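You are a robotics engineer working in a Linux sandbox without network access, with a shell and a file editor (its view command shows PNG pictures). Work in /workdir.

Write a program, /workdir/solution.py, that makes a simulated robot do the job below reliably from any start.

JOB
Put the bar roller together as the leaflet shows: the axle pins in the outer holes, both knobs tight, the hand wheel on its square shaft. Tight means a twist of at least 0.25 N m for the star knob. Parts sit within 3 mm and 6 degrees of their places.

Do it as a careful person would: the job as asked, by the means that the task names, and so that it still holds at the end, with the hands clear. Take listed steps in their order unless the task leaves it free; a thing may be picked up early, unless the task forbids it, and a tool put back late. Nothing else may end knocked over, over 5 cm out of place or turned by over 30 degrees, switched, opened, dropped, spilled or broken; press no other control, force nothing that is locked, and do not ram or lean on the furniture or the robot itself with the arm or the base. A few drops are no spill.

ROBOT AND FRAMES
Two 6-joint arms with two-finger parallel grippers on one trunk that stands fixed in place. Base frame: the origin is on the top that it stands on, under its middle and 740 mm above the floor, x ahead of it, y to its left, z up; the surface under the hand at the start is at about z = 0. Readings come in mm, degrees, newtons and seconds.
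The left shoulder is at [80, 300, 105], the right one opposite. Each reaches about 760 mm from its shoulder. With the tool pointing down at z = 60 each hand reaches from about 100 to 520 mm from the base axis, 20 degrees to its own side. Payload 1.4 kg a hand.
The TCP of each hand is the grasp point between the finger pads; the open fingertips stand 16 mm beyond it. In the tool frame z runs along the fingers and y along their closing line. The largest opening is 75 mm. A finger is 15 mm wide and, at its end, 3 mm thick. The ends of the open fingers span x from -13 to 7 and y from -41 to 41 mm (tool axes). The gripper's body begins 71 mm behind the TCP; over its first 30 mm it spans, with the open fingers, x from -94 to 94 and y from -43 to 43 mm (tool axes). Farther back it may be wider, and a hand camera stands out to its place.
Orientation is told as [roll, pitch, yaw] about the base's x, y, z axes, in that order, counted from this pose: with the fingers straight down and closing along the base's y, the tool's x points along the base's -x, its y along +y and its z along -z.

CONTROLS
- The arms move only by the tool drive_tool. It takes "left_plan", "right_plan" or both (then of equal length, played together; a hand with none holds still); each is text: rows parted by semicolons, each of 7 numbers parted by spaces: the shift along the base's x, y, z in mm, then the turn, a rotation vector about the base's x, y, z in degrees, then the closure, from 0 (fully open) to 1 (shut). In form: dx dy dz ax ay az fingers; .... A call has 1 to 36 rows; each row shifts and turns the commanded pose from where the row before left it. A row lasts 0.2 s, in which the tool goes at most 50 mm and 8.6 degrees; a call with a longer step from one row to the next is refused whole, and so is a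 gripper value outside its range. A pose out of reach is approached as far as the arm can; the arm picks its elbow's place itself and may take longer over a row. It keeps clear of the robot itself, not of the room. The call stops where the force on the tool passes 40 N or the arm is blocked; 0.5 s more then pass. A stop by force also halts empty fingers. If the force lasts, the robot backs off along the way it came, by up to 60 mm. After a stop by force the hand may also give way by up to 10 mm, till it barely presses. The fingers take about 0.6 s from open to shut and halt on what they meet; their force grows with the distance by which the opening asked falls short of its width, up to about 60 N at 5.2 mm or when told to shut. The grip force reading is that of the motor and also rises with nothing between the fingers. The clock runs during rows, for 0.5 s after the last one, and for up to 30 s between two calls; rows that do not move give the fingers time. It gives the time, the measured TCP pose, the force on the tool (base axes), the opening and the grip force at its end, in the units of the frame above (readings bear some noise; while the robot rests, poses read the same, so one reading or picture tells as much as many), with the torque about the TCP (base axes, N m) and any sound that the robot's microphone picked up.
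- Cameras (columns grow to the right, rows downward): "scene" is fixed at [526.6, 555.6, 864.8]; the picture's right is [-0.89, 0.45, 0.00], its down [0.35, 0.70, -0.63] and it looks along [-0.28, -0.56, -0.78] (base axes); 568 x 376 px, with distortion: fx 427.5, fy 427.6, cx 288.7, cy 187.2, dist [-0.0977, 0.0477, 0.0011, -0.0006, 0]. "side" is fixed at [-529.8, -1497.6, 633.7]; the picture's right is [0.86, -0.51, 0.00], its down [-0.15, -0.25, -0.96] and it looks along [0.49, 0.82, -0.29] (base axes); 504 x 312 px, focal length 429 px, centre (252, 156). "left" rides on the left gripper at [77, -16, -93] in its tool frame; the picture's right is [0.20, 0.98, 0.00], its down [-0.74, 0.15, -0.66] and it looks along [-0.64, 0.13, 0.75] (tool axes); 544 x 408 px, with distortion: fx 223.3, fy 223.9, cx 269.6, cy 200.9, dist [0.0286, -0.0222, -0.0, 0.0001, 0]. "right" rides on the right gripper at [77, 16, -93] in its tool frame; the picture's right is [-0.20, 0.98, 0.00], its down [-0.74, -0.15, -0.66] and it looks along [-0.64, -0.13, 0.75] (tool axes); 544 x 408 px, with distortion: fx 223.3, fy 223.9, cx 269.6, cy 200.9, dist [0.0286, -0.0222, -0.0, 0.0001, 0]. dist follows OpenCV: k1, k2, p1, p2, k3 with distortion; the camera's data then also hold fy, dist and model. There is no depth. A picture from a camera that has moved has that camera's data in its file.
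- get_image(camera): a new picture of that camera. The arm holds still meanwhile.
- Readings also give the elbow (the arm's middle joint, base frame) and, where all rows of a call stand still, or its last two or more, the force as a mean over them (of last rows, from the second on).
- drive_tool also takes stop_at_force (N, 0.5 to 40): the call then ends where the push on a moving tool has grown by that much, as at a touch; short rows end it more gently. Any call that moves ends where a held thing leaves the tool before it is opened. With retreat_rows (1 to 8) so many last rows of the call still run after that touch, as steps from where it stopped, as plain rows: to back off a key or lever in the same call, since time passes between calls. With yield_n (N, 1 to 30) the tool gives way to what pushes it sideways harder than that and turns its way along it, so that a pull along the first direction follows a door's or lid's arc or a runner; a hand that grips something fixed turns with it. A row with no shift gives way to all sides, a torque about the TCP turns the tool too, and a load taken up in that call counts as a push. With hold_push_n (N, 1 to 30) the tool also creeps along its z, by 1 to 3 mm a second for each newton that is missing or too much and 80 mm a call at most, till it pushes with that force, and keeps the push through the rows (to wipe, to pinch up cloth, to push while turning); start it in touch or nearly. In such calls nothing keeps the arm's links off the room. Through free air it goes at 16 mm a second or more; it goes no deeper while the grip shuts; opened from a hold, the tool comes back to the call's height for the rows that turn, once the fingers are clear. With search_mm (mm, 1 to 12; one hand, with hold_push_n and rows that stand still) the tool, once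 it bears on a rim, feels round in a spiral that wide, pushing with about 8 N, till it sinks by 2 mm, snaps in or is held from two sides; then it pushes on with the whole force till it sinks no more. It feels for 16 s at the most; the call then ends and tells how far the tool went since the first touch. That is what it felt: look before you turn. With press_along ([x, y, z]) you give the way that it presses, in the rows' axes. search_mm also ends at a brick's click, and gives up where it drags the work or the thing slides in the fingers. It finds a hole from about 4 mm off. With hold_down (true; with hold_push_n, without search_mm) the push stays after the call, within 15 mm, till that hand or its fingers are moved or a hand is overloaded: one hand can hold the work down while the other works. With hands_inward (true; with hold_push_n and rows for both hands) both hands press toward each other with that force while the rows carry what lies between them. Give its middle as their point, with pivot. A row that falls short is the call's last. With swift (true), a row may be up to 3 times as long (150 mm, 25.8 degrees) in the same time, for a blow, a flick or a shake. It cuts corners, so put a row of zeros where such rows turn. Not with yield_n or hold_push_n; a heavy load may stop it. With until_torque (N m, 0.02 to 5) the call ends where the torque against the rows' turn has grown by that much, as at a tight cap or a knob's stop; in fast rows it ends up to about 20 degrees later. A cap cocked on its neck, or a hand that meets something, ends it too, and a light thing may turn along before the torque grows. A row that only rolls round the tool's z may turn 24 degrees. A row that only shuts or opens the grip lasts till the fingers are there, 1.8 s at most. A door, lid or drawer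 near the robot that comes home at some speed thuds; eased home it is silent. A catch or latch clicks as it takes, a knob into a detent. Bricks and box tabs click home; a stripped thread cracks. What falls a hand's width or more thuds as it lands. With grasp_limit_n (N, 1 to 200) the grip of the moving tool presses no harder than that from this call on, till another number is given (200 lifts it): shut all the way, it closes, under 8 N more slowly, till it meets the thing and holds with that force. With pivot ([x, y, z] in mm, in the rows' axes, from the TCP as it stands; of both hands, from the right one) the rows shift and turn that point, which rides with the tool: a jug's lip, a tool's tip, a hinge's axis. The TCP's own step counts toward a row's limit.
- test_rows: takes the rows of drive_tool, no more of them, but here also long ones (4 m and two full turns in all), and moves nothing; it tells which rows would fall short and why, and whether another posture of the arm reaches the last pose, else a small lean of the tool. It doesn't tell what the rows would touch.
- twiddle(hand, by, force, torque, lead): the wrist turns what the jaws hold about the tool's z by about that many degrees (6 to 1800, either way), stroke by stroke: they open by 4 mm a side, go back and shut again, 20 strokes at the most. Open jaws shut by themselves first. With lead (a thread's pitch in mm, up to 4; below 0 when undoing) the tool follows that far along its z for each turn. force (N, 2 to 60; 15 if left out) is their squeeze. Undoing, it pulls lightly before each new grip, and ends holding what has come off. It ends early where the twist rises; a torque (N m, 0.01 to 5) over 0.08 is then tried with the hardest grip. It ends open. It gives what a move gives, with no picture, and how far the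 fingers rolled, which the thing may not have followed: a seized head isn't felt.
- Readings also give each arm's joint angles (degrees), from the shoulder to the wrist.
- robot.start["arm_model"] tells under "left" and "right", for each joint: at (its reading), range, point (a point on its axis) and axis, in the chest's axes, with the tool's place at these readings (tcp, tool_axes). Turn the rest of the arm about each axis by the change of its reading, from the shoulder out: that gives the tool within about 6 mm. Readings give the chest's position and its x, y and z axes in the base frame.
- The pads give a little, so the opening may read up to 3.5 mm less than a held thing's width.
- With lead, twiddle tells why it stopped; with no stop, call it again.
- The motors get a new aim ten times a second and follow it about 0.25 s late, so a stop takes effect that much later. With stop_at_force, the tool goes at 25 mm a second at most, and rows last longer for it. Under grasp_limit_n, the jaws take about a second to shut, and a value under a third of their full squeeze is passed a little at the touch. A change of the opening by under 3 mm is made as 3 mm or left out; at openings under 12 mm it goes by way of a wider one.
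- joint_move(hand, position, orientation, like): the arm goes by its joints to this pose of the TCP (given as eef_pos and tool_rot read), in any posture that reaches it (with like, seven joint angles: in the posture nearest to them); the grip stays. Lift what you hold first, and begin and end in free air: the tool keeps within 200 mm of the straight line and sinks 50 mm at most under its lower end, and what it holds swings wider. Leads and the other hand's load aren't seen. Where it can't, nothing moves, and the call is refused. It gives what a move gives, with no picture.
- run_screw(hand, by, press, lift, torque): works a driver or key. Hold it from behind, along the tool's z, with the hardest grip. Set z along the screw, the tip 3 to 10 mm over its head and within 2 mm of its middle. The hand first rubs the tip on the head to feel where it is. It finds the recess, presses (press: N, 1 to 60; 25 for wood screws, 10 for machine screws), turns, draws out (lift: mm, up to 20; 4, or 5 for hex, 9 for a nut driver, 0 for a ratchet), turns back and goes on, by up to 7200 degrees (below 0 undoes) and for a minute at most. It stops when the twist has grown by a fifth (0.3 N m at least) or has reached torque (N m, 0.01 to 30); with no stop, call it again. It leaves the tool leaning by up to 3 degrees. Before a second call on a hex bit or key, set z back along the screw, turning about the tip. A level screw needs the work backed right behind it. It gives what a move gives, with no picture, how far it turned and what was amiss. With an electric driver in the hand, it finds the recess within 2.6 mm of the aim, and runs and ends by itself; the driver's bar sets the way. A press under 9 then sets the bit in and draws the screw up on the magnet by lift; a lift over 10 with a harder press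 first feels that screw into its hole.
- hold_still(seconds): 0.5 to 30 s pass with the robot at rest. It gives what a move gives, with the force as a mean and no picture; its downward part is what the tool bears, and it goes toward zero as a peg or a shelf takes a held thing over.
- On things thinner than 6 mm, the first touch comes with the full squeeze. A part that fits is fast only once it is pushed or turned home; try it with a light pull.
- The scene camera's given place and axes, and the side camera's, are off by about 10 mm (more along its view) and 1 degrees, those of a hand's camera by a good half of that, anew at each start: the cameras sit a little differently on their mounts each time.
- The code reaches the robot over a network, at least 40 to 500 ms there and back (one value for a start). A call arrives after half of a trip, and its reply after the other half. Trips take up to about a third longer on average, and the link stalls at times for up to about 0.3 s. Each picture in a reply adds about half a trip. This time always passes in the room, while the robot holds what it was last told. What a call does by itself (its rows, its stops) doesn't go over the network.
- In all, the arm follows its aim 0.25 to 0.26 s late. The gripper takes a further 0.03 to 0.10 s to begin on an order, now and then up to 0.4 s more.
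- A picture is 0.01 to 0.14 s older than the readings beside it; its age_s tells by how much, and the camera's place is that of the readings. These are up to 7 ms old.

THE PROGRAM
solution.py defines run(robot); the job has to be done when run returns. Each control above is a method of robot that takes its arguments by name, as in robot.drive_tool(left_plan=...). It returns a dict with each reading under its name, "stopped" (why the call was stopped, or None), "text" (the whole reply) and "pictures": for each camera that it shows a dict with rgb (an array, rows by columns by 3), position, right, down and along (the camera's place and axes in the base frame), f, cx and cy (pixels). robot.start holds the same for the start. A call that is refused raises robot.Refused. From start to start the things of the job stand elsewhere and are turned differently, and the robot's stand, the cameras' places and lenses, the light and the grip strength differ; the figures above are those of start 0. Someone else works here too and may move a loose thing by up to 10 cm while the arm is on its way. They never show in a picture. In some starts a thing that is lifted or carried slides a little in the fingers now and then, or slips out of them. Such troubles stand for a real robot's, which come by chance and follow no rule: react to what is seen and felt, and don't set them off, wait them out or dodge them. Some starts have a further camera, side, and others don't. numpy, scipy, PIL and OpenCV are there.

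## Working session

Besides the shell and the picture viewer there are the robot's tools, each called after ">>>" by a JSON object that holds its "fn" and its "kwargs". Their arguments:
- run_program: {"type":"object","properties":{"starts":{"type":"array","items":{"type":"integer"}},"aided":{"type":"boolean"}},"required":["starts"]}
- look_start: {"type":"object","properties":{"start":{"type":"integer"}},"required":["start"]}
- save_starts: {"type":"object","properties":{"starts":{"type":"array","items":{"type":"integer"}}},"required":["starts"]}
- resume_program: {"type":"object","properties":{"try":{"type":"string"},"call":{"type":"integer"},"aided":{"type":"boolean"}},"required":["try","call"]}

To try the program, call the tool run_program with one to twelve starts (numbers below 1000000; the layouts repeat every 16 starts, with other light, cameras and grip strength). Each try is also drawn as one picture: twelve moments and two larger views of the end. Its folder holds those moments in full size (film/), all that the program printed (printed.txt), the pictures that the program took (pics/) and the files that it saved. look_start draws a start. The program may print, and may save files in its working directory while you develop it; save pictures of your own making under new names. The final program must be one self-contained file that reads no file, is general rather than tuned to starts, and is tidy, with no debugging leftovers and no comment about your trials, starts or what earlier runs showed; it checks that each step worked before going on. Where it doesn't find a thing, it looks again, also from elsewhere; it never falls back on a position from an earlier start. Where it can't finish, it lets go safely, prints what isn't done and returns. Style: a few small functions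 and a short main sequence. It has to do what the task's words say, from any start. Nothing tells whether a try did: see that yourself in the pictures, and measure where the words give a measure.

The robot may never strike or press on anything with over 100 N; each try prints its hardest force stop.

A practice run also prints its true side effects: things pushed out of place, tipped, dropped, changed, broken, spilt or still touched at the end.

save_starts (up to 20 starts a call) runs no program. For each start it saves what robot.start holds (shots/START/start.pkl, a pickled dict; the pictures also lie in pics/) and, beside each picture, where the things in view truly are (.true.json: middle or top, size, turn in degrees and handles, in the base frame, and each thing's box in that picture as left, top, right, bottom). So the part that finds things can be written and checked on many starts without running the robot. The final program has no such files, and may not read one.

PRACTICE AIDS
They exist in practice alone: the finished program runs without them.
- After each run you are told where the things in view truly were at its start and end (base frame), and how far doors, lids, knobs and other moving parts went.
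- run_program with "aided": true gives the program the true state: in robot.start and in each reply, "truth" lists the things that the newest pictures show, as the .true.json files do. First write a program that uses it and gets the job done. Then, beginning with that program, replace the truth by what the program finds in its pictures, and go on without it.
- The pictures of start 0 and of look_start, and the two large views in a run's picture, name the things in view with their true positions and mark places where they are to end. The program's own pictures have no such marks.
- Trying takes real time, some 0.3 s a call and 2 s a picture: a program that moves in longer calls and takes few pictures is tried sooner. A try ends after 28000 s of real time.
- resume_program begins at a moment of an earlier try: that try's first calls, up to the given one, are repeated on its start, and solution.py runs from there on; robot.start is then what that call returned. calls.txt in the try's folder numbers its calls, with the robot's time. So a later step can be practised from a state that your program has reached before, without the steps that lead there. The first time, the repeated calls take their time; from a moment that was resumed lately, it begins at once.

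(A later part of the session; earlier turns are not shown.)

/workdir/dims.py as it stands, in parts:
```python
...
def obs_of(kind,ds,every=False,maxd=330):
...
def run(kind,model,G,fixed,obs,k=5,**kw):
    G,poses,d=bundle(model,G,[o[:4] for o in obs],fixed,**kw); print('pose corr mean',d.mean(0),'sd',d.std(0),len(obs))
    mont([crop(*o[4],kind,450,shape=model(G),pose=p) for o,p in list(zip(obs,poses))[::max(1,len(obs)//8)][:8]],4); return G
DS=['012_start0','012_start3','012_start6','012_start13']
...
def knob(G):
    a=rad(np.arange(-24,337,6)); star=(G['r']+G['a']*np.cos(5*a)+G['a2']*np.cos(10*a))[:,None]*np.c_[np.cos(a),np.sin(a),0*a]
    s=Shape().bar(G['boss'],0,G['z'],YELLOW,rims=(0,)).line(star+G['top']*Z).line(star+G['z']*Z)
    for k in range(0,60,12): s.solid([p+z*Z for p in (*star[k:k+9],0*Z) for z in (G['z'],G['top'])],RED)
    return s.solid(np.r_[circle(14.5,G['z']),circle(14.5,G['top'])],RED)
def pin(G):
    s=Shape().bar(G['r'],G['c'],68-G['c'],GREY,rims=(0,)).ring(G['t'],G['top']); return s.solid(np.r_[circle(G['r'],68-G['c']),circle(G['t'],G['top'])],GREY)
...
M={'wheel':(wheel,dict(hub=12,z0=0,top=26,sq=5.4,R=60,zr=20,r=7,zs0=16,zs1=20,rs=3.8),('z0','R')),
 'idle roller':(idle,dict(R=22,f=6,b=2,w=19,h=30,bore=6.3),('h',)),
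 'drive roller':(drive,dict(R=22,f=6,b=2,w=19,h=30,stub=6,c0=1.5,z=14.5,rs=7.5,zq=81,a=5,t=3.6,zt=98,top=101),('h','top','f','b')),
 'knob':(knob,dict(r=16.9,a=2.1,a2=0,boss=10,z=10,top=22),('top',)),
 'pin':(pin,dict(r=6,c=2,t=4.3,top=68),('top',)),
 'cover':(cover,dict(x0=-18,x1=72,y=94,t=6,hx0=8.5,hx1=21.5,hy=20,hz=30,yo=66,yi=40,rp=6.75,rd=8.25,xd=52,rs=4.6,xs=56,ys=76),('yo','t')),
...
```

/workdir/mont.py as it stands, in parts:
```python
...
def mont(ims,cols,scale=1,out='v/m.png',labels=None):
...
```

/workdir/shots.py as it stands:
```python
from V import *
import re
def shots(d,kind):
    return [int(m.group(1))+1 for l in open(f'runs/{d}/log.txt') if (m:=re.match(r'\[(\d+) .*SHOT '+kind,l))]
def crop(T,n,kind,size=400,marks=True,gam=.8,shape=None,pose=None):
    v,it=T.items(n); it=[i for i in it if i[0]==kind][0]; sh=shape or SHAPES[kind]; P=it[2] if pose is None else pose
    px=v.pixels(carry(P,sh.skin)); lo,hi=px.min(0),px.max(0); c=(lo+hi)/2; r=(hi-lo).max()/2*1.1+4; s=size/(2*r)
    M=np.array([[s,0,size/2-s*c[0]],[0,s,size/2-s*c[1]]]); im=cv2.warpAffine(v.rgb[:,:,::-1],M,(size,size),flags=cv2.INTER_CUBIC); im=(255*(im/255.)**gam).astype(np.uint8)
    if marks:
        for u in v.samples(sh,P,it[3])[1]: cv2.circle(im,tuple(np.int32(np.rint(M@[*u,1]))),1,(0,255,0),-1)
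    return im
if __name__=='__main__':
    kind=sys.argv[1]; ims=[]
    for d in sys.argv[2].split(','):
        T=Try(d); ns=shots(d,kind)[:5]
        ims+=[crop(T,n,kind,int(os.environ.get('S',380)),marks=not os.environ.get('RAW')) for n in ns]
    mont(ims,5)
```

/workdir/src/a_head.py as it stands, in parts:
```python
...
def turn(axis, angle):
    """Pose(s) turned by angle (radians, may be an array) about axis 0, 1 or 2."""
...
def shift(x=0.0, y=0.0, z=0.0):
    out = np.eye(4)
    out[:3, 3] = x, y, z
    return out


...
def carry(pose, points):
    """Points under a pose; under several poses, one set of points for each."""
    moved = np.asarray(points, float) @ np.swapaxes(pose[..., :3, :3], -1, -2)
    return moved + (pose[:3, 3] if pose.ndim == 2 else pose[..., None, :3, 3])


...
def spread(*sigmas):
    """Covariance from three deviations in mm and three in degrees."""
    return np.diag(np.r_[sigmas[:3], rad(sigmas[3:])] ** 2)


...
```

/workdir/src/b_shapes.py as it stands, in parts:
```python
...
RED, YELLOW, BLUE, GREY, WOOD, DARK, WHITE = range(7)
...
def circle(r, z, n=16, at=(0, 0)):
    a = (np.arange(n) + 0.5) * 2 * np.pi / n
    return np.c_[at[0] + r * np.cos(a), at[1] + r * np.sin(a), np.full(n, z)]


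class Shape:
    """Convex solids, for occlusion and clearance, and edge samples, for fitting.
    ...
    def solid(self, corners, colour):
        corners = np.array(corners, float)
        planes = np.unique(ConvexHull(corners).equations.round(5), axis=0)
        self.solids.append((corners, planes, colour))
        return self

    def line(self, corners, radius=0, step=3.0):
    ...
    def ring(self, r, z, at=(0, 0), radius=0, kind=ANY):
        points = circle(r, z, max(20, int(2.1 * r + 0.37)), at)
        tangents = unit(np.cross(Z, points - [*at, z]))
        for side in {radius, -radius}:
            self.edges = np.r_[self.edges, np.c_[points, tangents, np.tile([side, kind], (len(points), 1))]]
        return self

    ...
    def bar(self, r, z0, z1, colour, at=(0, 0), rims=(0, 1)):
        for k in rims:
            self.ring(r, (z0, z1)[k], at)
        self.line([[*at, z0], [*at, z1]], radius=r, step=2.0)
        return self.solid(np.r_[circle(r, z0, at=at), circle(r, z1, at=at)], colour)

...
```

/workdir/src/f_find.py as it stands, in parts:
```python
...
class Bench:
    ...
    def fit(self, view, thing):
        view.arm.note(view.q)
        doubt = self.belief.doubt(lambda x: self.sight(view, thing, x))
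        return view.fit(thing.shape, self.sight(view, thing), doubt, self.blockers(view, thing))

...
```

View /workdir/v/m.png

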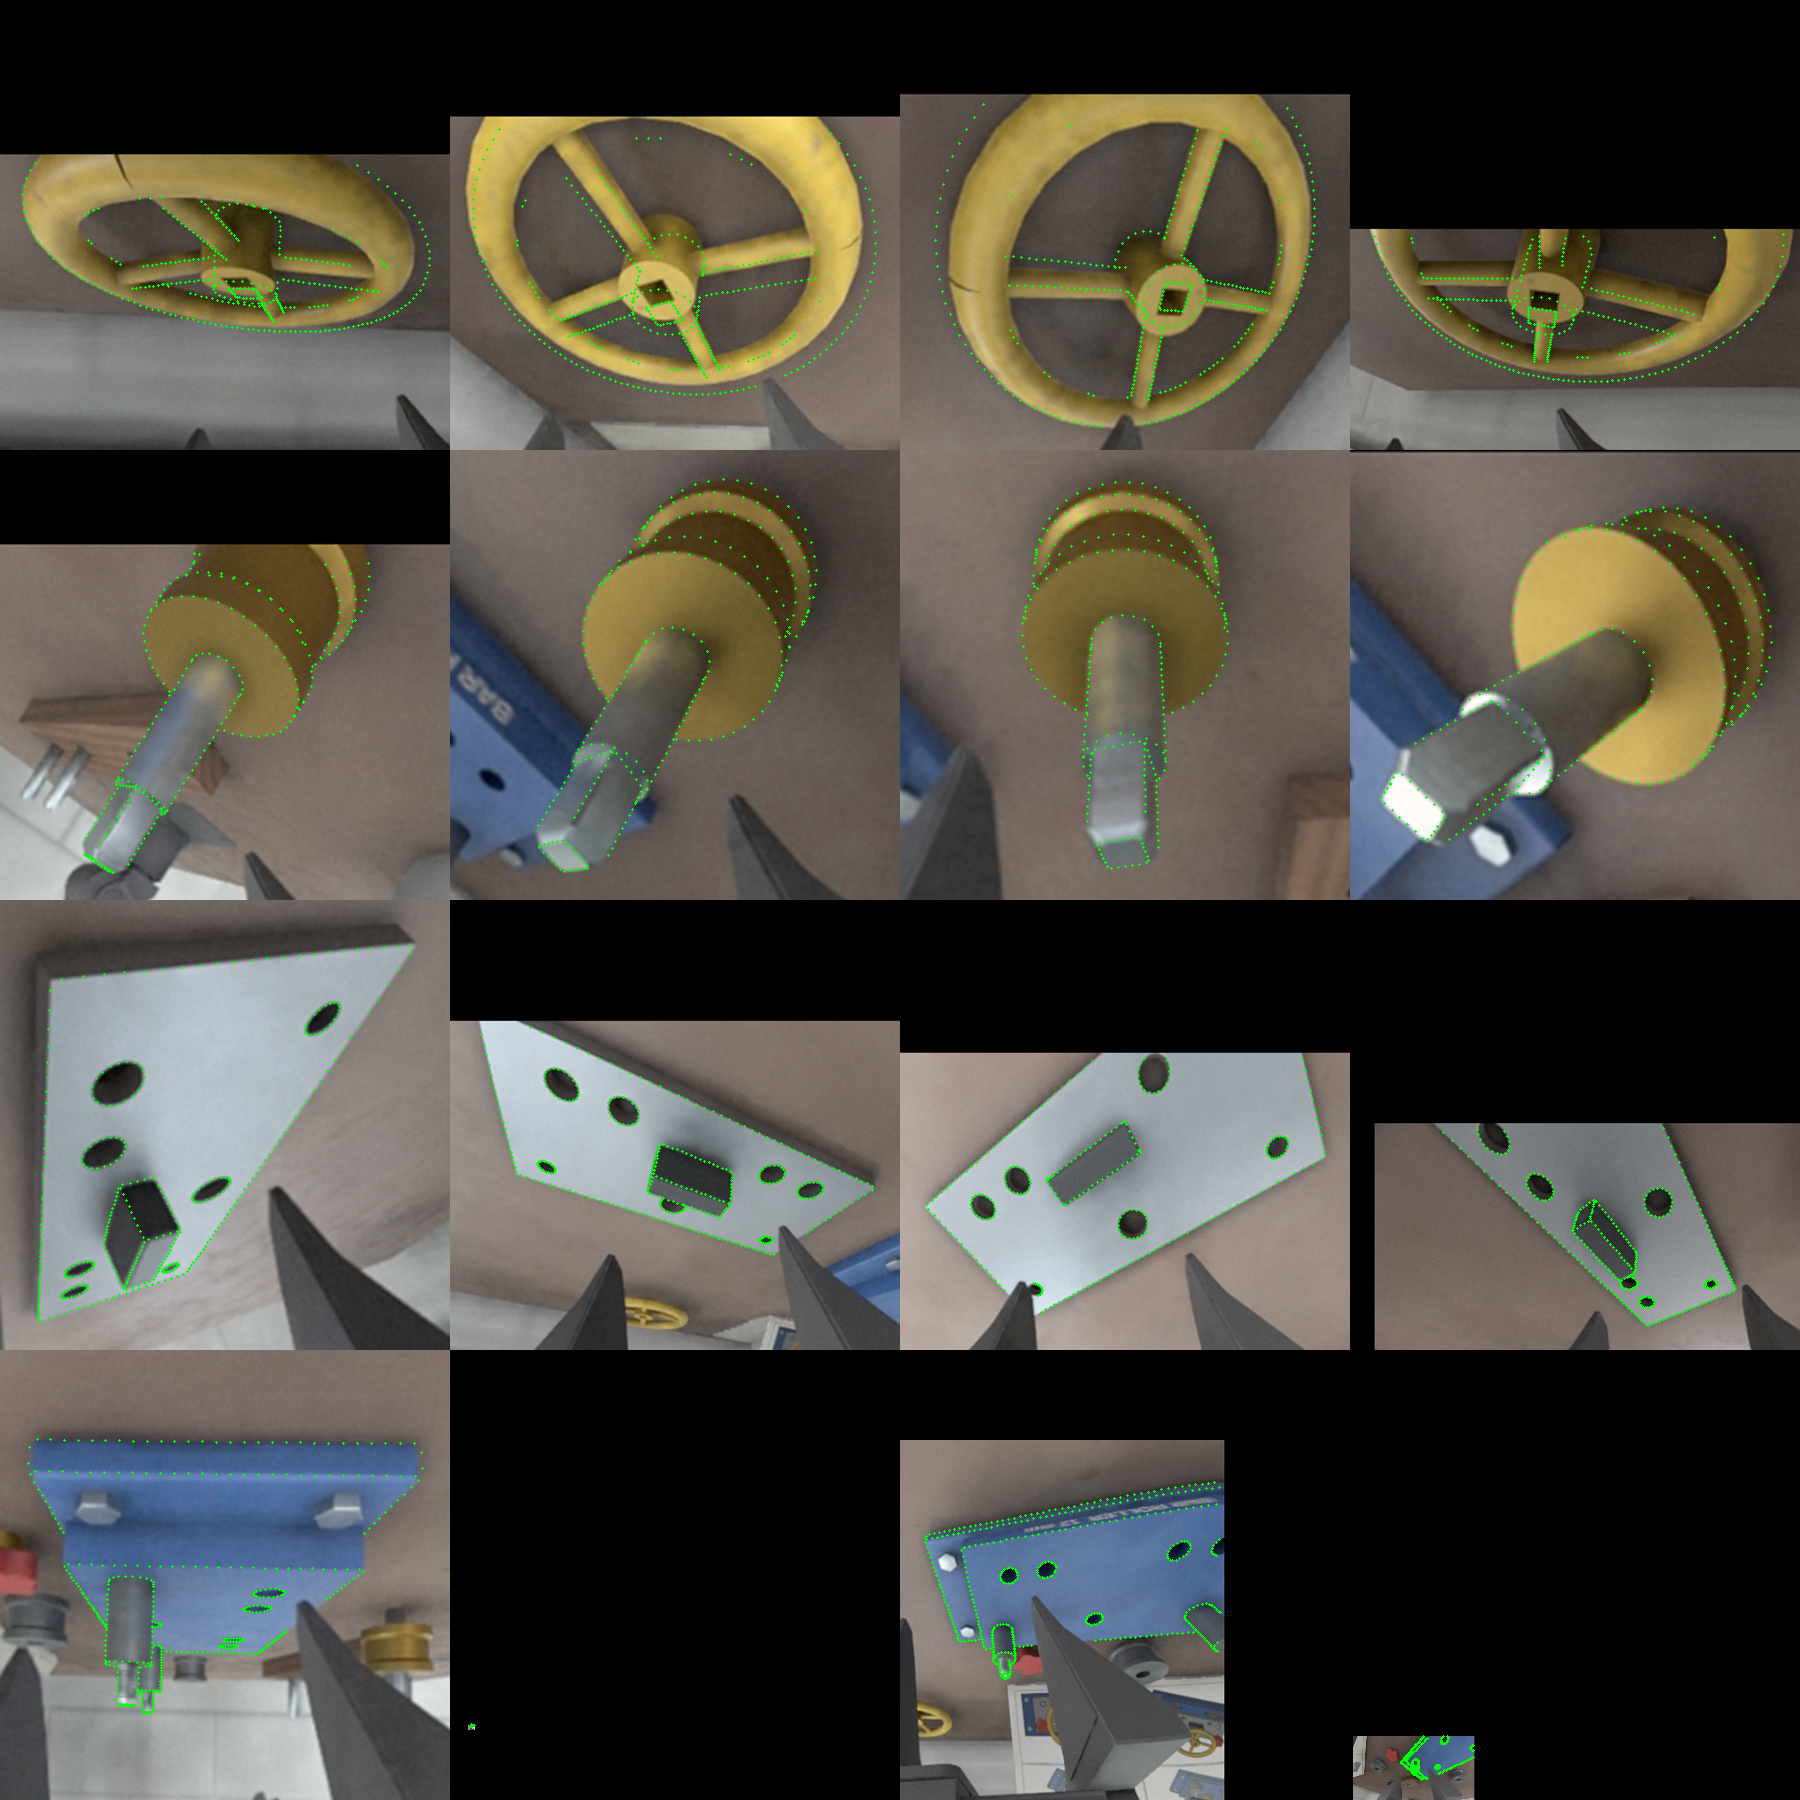

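```bash
cd /workdir && python3 - <<'E'
from dims import *
model,G,fixed=M['wheel']; G=dict(hub=12,z0=0,top=26,sq=5.3,R=59.7,zr=20,r=7,zs0=15,zs1=19,rs=4)
obs=obs_of('wheel',DS)
for it in range(2):
    sh=model(G); sup=[]
    for o in obs:
        f=o[0].fit(sh,o[1],spread(4,4,3,1.5,1.5,3),o[2]); o[1]=f.pose; sup.append(round(f.support,2))
    print(sup)
    G=run('wheel',model,G,('zr','R'),obs,reaches=(6,5,4,3,2.5,2),doubt=spread(4,4,4,1,1,1))
E
grep -A2 "SHOT wheel" runs/012_start0/log.txt | cut -c1-200 | head -20; grep "find wheel" runs/012*/log.txt
```

```text
[np.float64(0.59), np.float64(0.69), np.float64(0.68), np.float64(0.61), np.float64(0.66), np.float64(0.58), np.float64(0.63), np.float64(0.63), np.float64(0.64), np.float64(0.57), np.float64(0.56), np.float64(0.65), np.float64(0.73), np.float64(0.63), np.float64(0.66), np.float64(0.62), np.float64(0.74), np.float64(0.57), np.float64(0.66), np.float64(0.63)]
support 0.80 hub=12.15(0.08) z0=-1.58(0.20) top=24.07(0.04) sq=5.55(0.03) r=6.62(0.01) zs0=14.98(0.04) zs1=19.31(0.04) rs=4.04(0.00)
pose corr mean [-0.36  0.13  0.47  0.   -0.13  0.02] sd [0.26 0.4  0.13 0.11 0.19 0.11] 20
[np.float64(0.77), np.float64(0.82), np.float64(0.81), np.float64(0.8), np.float64(0.79), np.float64(0.74), np.float64(0.77), np.float64(0.74), np.float64(0.77), np.float64(0.71), np.float64(0.75), np.float64(0.78), np.float64(0.83), np.float64(0.78), np.float64(0.76), np.float64(0.79), np.float64(0.83), np.float64(0.79), np.float64(0.81), np.float64(0.79)]
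support 0.80 hub=12.52(0.00) z0=-1.49(0.17) top=24.07(0.04) sq=5.55(0.03) r=6.62(0.01) zs0=14.98(0.04) zs1=19.31(0.04) rs=4.04(0.01)
pose corr mean [ 0.01  0.    0.    0.   -0.01  0.  ] sd [0.01 0.01 0.01 0.   0.02 0.01] 20
[81 178s] SHOT wheel
[82 178s]    wheel NO sup 0.39 sur 2.5 n 364 moved [-0.  0.  0. -0.  0.  0.] [ 574.2 -318.8   -0.     0.     0.    10.8]
[83 184s] travel right [ -1.5  44.2  53.1  70.3 114.2 100. ] [ 570.8 -336.    89.7]
[83 184s] SHOT wheel
[84 184s]    wheel NO sup 0.47 sur 3.6 n 366 moved [ 0.  0.  0. -0.  0.  0.] [ 574.2 -318.8   -0.     0.     0.    10.8]
[85 190s] travel right [ -6.   40.6  60.8  62.3  62.8 -89.1] [ 569.7 -312.9   73.2]
[85 190s] SHOT wheel
[86 190s]    base ok sup 0.86 sur 1.4 n 219 moved [ 0.9 -0.2  0.6 -0.  -0.2 -0.1] 
[86 190s]    wheel NO sup 0.38 sur 6.7 n 361 moved [ 0.  0.  0.  0. -0. -0.] [ 574.2 -318.8   -0.     0.     0.    10.8]
--
[87 192s] SHOT wheel
[88 192s]    wheel NO sup 0.46 sur 5.2 n 367 moved [-0.  0.  0. -0.  0.  0.] [ 574.2 -318.8   -0.     0.     0.    10.8]
[89 196s] travel right [-11.9  33.7  78.1  34.7  77.2  39.2] [ 575.2 -334.9   79.3]
[89 196s] SHOT wheel
[90 196s]    wheel NO sup 0.40 sur 3.5 n 364 moved [-0.  0. -0.  0. -0. -0.] [ 574.2 -318.8   -0.     0.     0.    10.8]
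[90 196s] session knob 16
runs/012_start0/log.txt:[40 50s] find wheel True [ 572.1 -320.6   -0.     0.     0.    10.7]
runs/012_start13/log.txt:[40 56s] find wheel True [ 503.5 -408.9   -0.     0.     0.    15.4]
runs/012_start3/log.txt:[40 55s] find wheel True [ 602.2 -398.9   -0.     0.1    0.1   58. ]
runs/012_start6/log.txt:[40 65s] find wheel True [ 570.6 -244.6   -0.1    0.     0.1    9.1]
```

View /workdir/v/m.png

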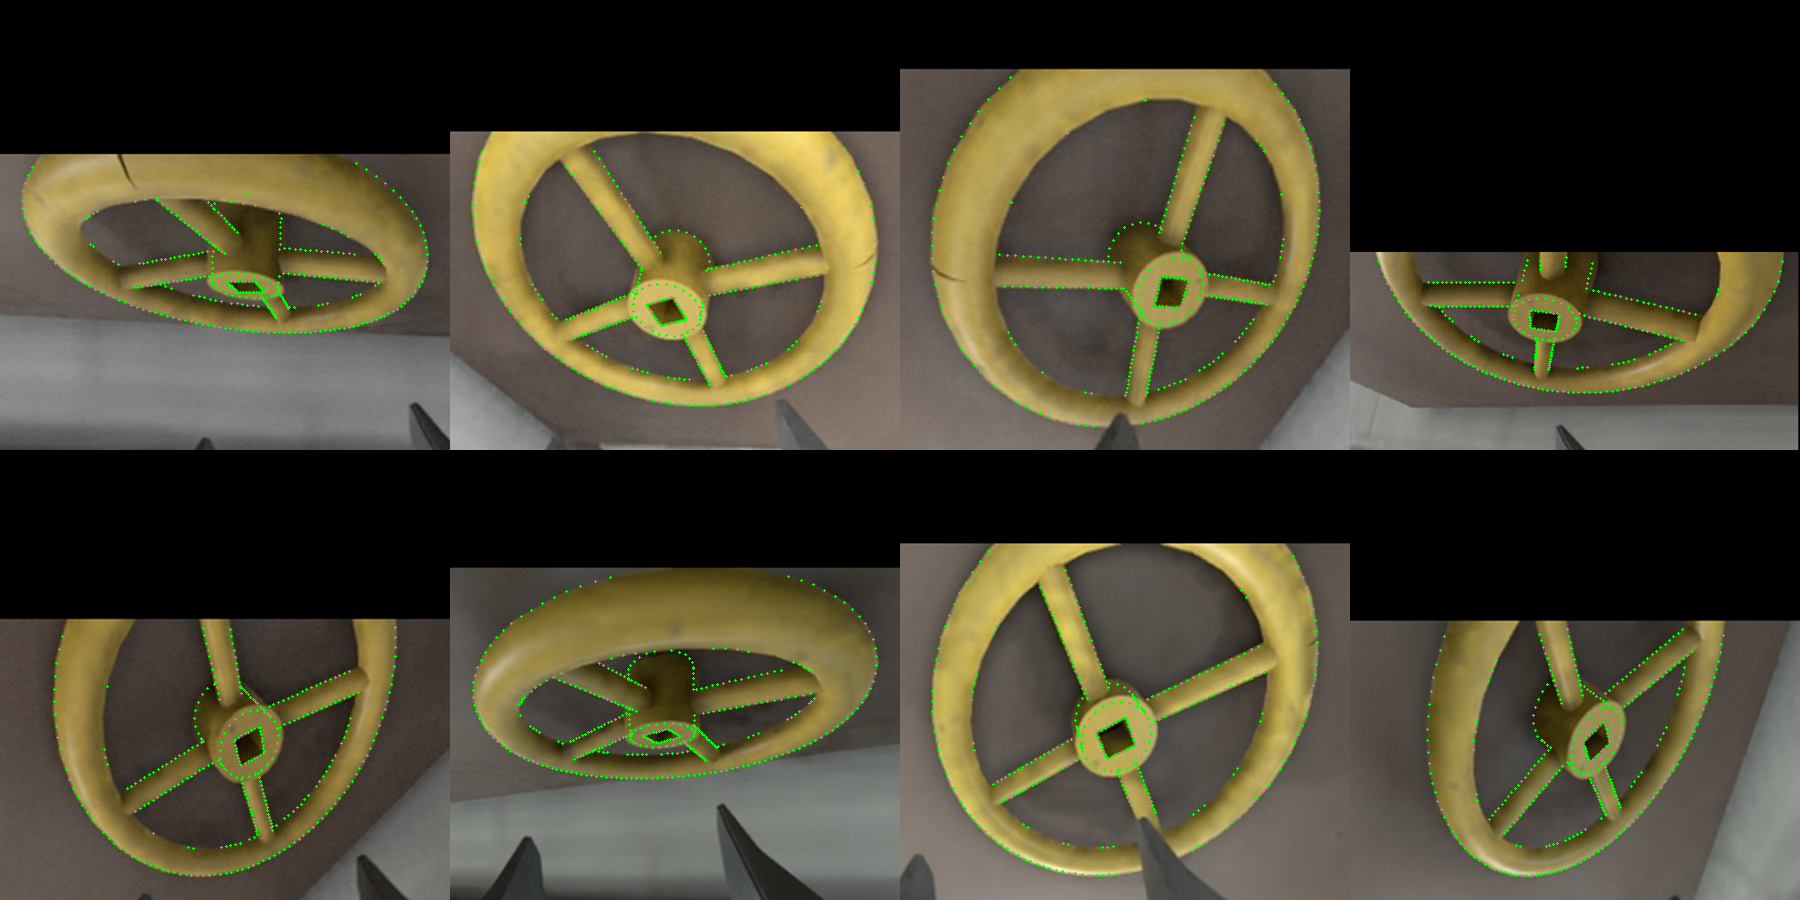

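```bash
cd /workdir && python3 - <<'E'
from dims import *
def wheel(G):
    s=Shape().bar(14,G['z0'],G['top'],YELLOW); s.edges=np.zeros((0,8)); s.solids=[]
    s.ring(14,G['top']); s.edges[:,:2]*=G['hub']/14; n=len(s.edges); s.ring(14,G['z0']); s.edges[n:,:2]*=G['low']/14
    s.line([(0,0,2),(0,0,10)],radius=G['low'],step=2); s.solid(np.r_[circle(G['low'],G['z0']),circle(G['hub'],G['top'])],YELLOW)
    s.line(circle(G['sq']*2**.5,G['top'],4)[[0,1,2,3,0]],step=1.45)
    n=len(s.edges); s.ring(60,0,radius=1); e=s.edges[n:]; e[:,:2]*=G['R']/60; e[:,2]=G['zr']; e[:,6]*=G['r']
    sec=circle(1,0,8)[:,[0,2,1]]
    for k in range(4):
        sp=turn(2,k*np.pi/2); s.line(carry(sp,[(0,14,G['zs0']),(0,52,G['zs1'])]),radius=G['rs'],step=2)
        s.solid(carry(sp,np.r_[G['rs']*sec+[0,10,G['zs0']],G['rs']*sec+[0,60,G['zs1']]]),YELLOW)
    for k in range(24): s.solid(np.concatenate([carry(turn(2,(k+j)*np.pi/12),G['r']*sec+[G['R'],0,G['zr']]) for j in (0,1)]),YELLOW)
    return s
G=dict(hub=14,low=14,z0=0,top=24,sq=5.5,R=59.7,zr=20,r=6.7,zs0=15,zs1=19.3,rs=4)
obs=obs_of('wheel',DS)
for it in range(2):
    sh=wheel(G); sup=[]
    for o in obs:
        f=o[0].fit(sh,o[1],spread(4,4,3,1.5,1.5,3),o[2]); o[1]=f.pose; sup.append(round(float(f.support),2))
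    print(sup)
    G=run('wheel',wheel,G,('zr','R'),obs,reaches=(6,5,4,3,2.5,2),doubt=spread(4,4,4,1,1,1))
obs=obs_of('cover',DS); model,G,fixed=M['cover']
for o in obs: o[1]=o[1]@shift(z=-0.7)
G.update(t=8,hx0=8.4,hx1=21.4,hy=20.4,hz=29.6); os.system('cp v/m.png v/w.png')
run('cover',model,G,('yo','hz'),obs,reaches=(6,5,4,3,2.5,2))
mont([cv2.imread('v/w.png')[:450],cv2.imread('v/knob.png')[:450],cv2.imread('v/pin.png')[:450]],1)
E
```

```text
[0.86, 0.9, 0.9, 0.87, 0.87, 0.8, 0.83, 0.83, 0.84, 0.75, 0.81, 0.84, 0.91, 0.84, 0.86, 0.87, 0.92, 0.86, 0.88, 0.86]
support 0.91 hub=14.41(0.03) low=14.51(0.05) z0=1.43(0.11) top=24.04(0.03) sq=5.55(0.03) r=6.63(0.01) zs0=14.97(0.04) zs1=19.31(0.04) rs=4.04(0.00)
pose corr mean [-0.03 -0.01 -0.    0.    0.02 -0.  ] sd [0.03 0.04 0.03 0.03 0.05 0.04] 20
[0.88, 0.94, 0.93, 0.9, 0.9, 0.84, 0.9, 0.87, 0.89, 0.78, 0.85, 0.92, 0.95, 0.9, 0.89, 0.91, 0.96, 0.9, 0.93, 0.9]
support 0.91 hub=14.41(0.03) low=14.51(0.05) z0=1.44(0.11) top=24.04(0.03) sq=5.55(0.03) r=6.63(0.01) zs0=14.97(0.04) zs1=19.31(0.04) rs=4.04(0.00)
pose corr mean [ 0.  0.  0.  0. -0.  0.] sd [0.01 0.   0.   0.   0.01 0.01] 20
support 0.85 x0=-17.97(0.04) x1=71.98(0.08) y=93.92(0.07) t=8.14(0.06) hx0=8.37(0.05) hx1=21.41(0.06) hy=20.50(0.04) yi=40.01(0.05) rp=6.77(0.02) rd=8.24(0.04) xd=52.06(0.08) rs=4.67(0.03) xs=55.99(0.08) ys=75.99(0.07)
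pose corr mean [-0.41  0.17 -0.11 -0.    0.18  0.  ] sd [1.19 0.75 1.3  0.25 0.51 0.2 ] 20
```

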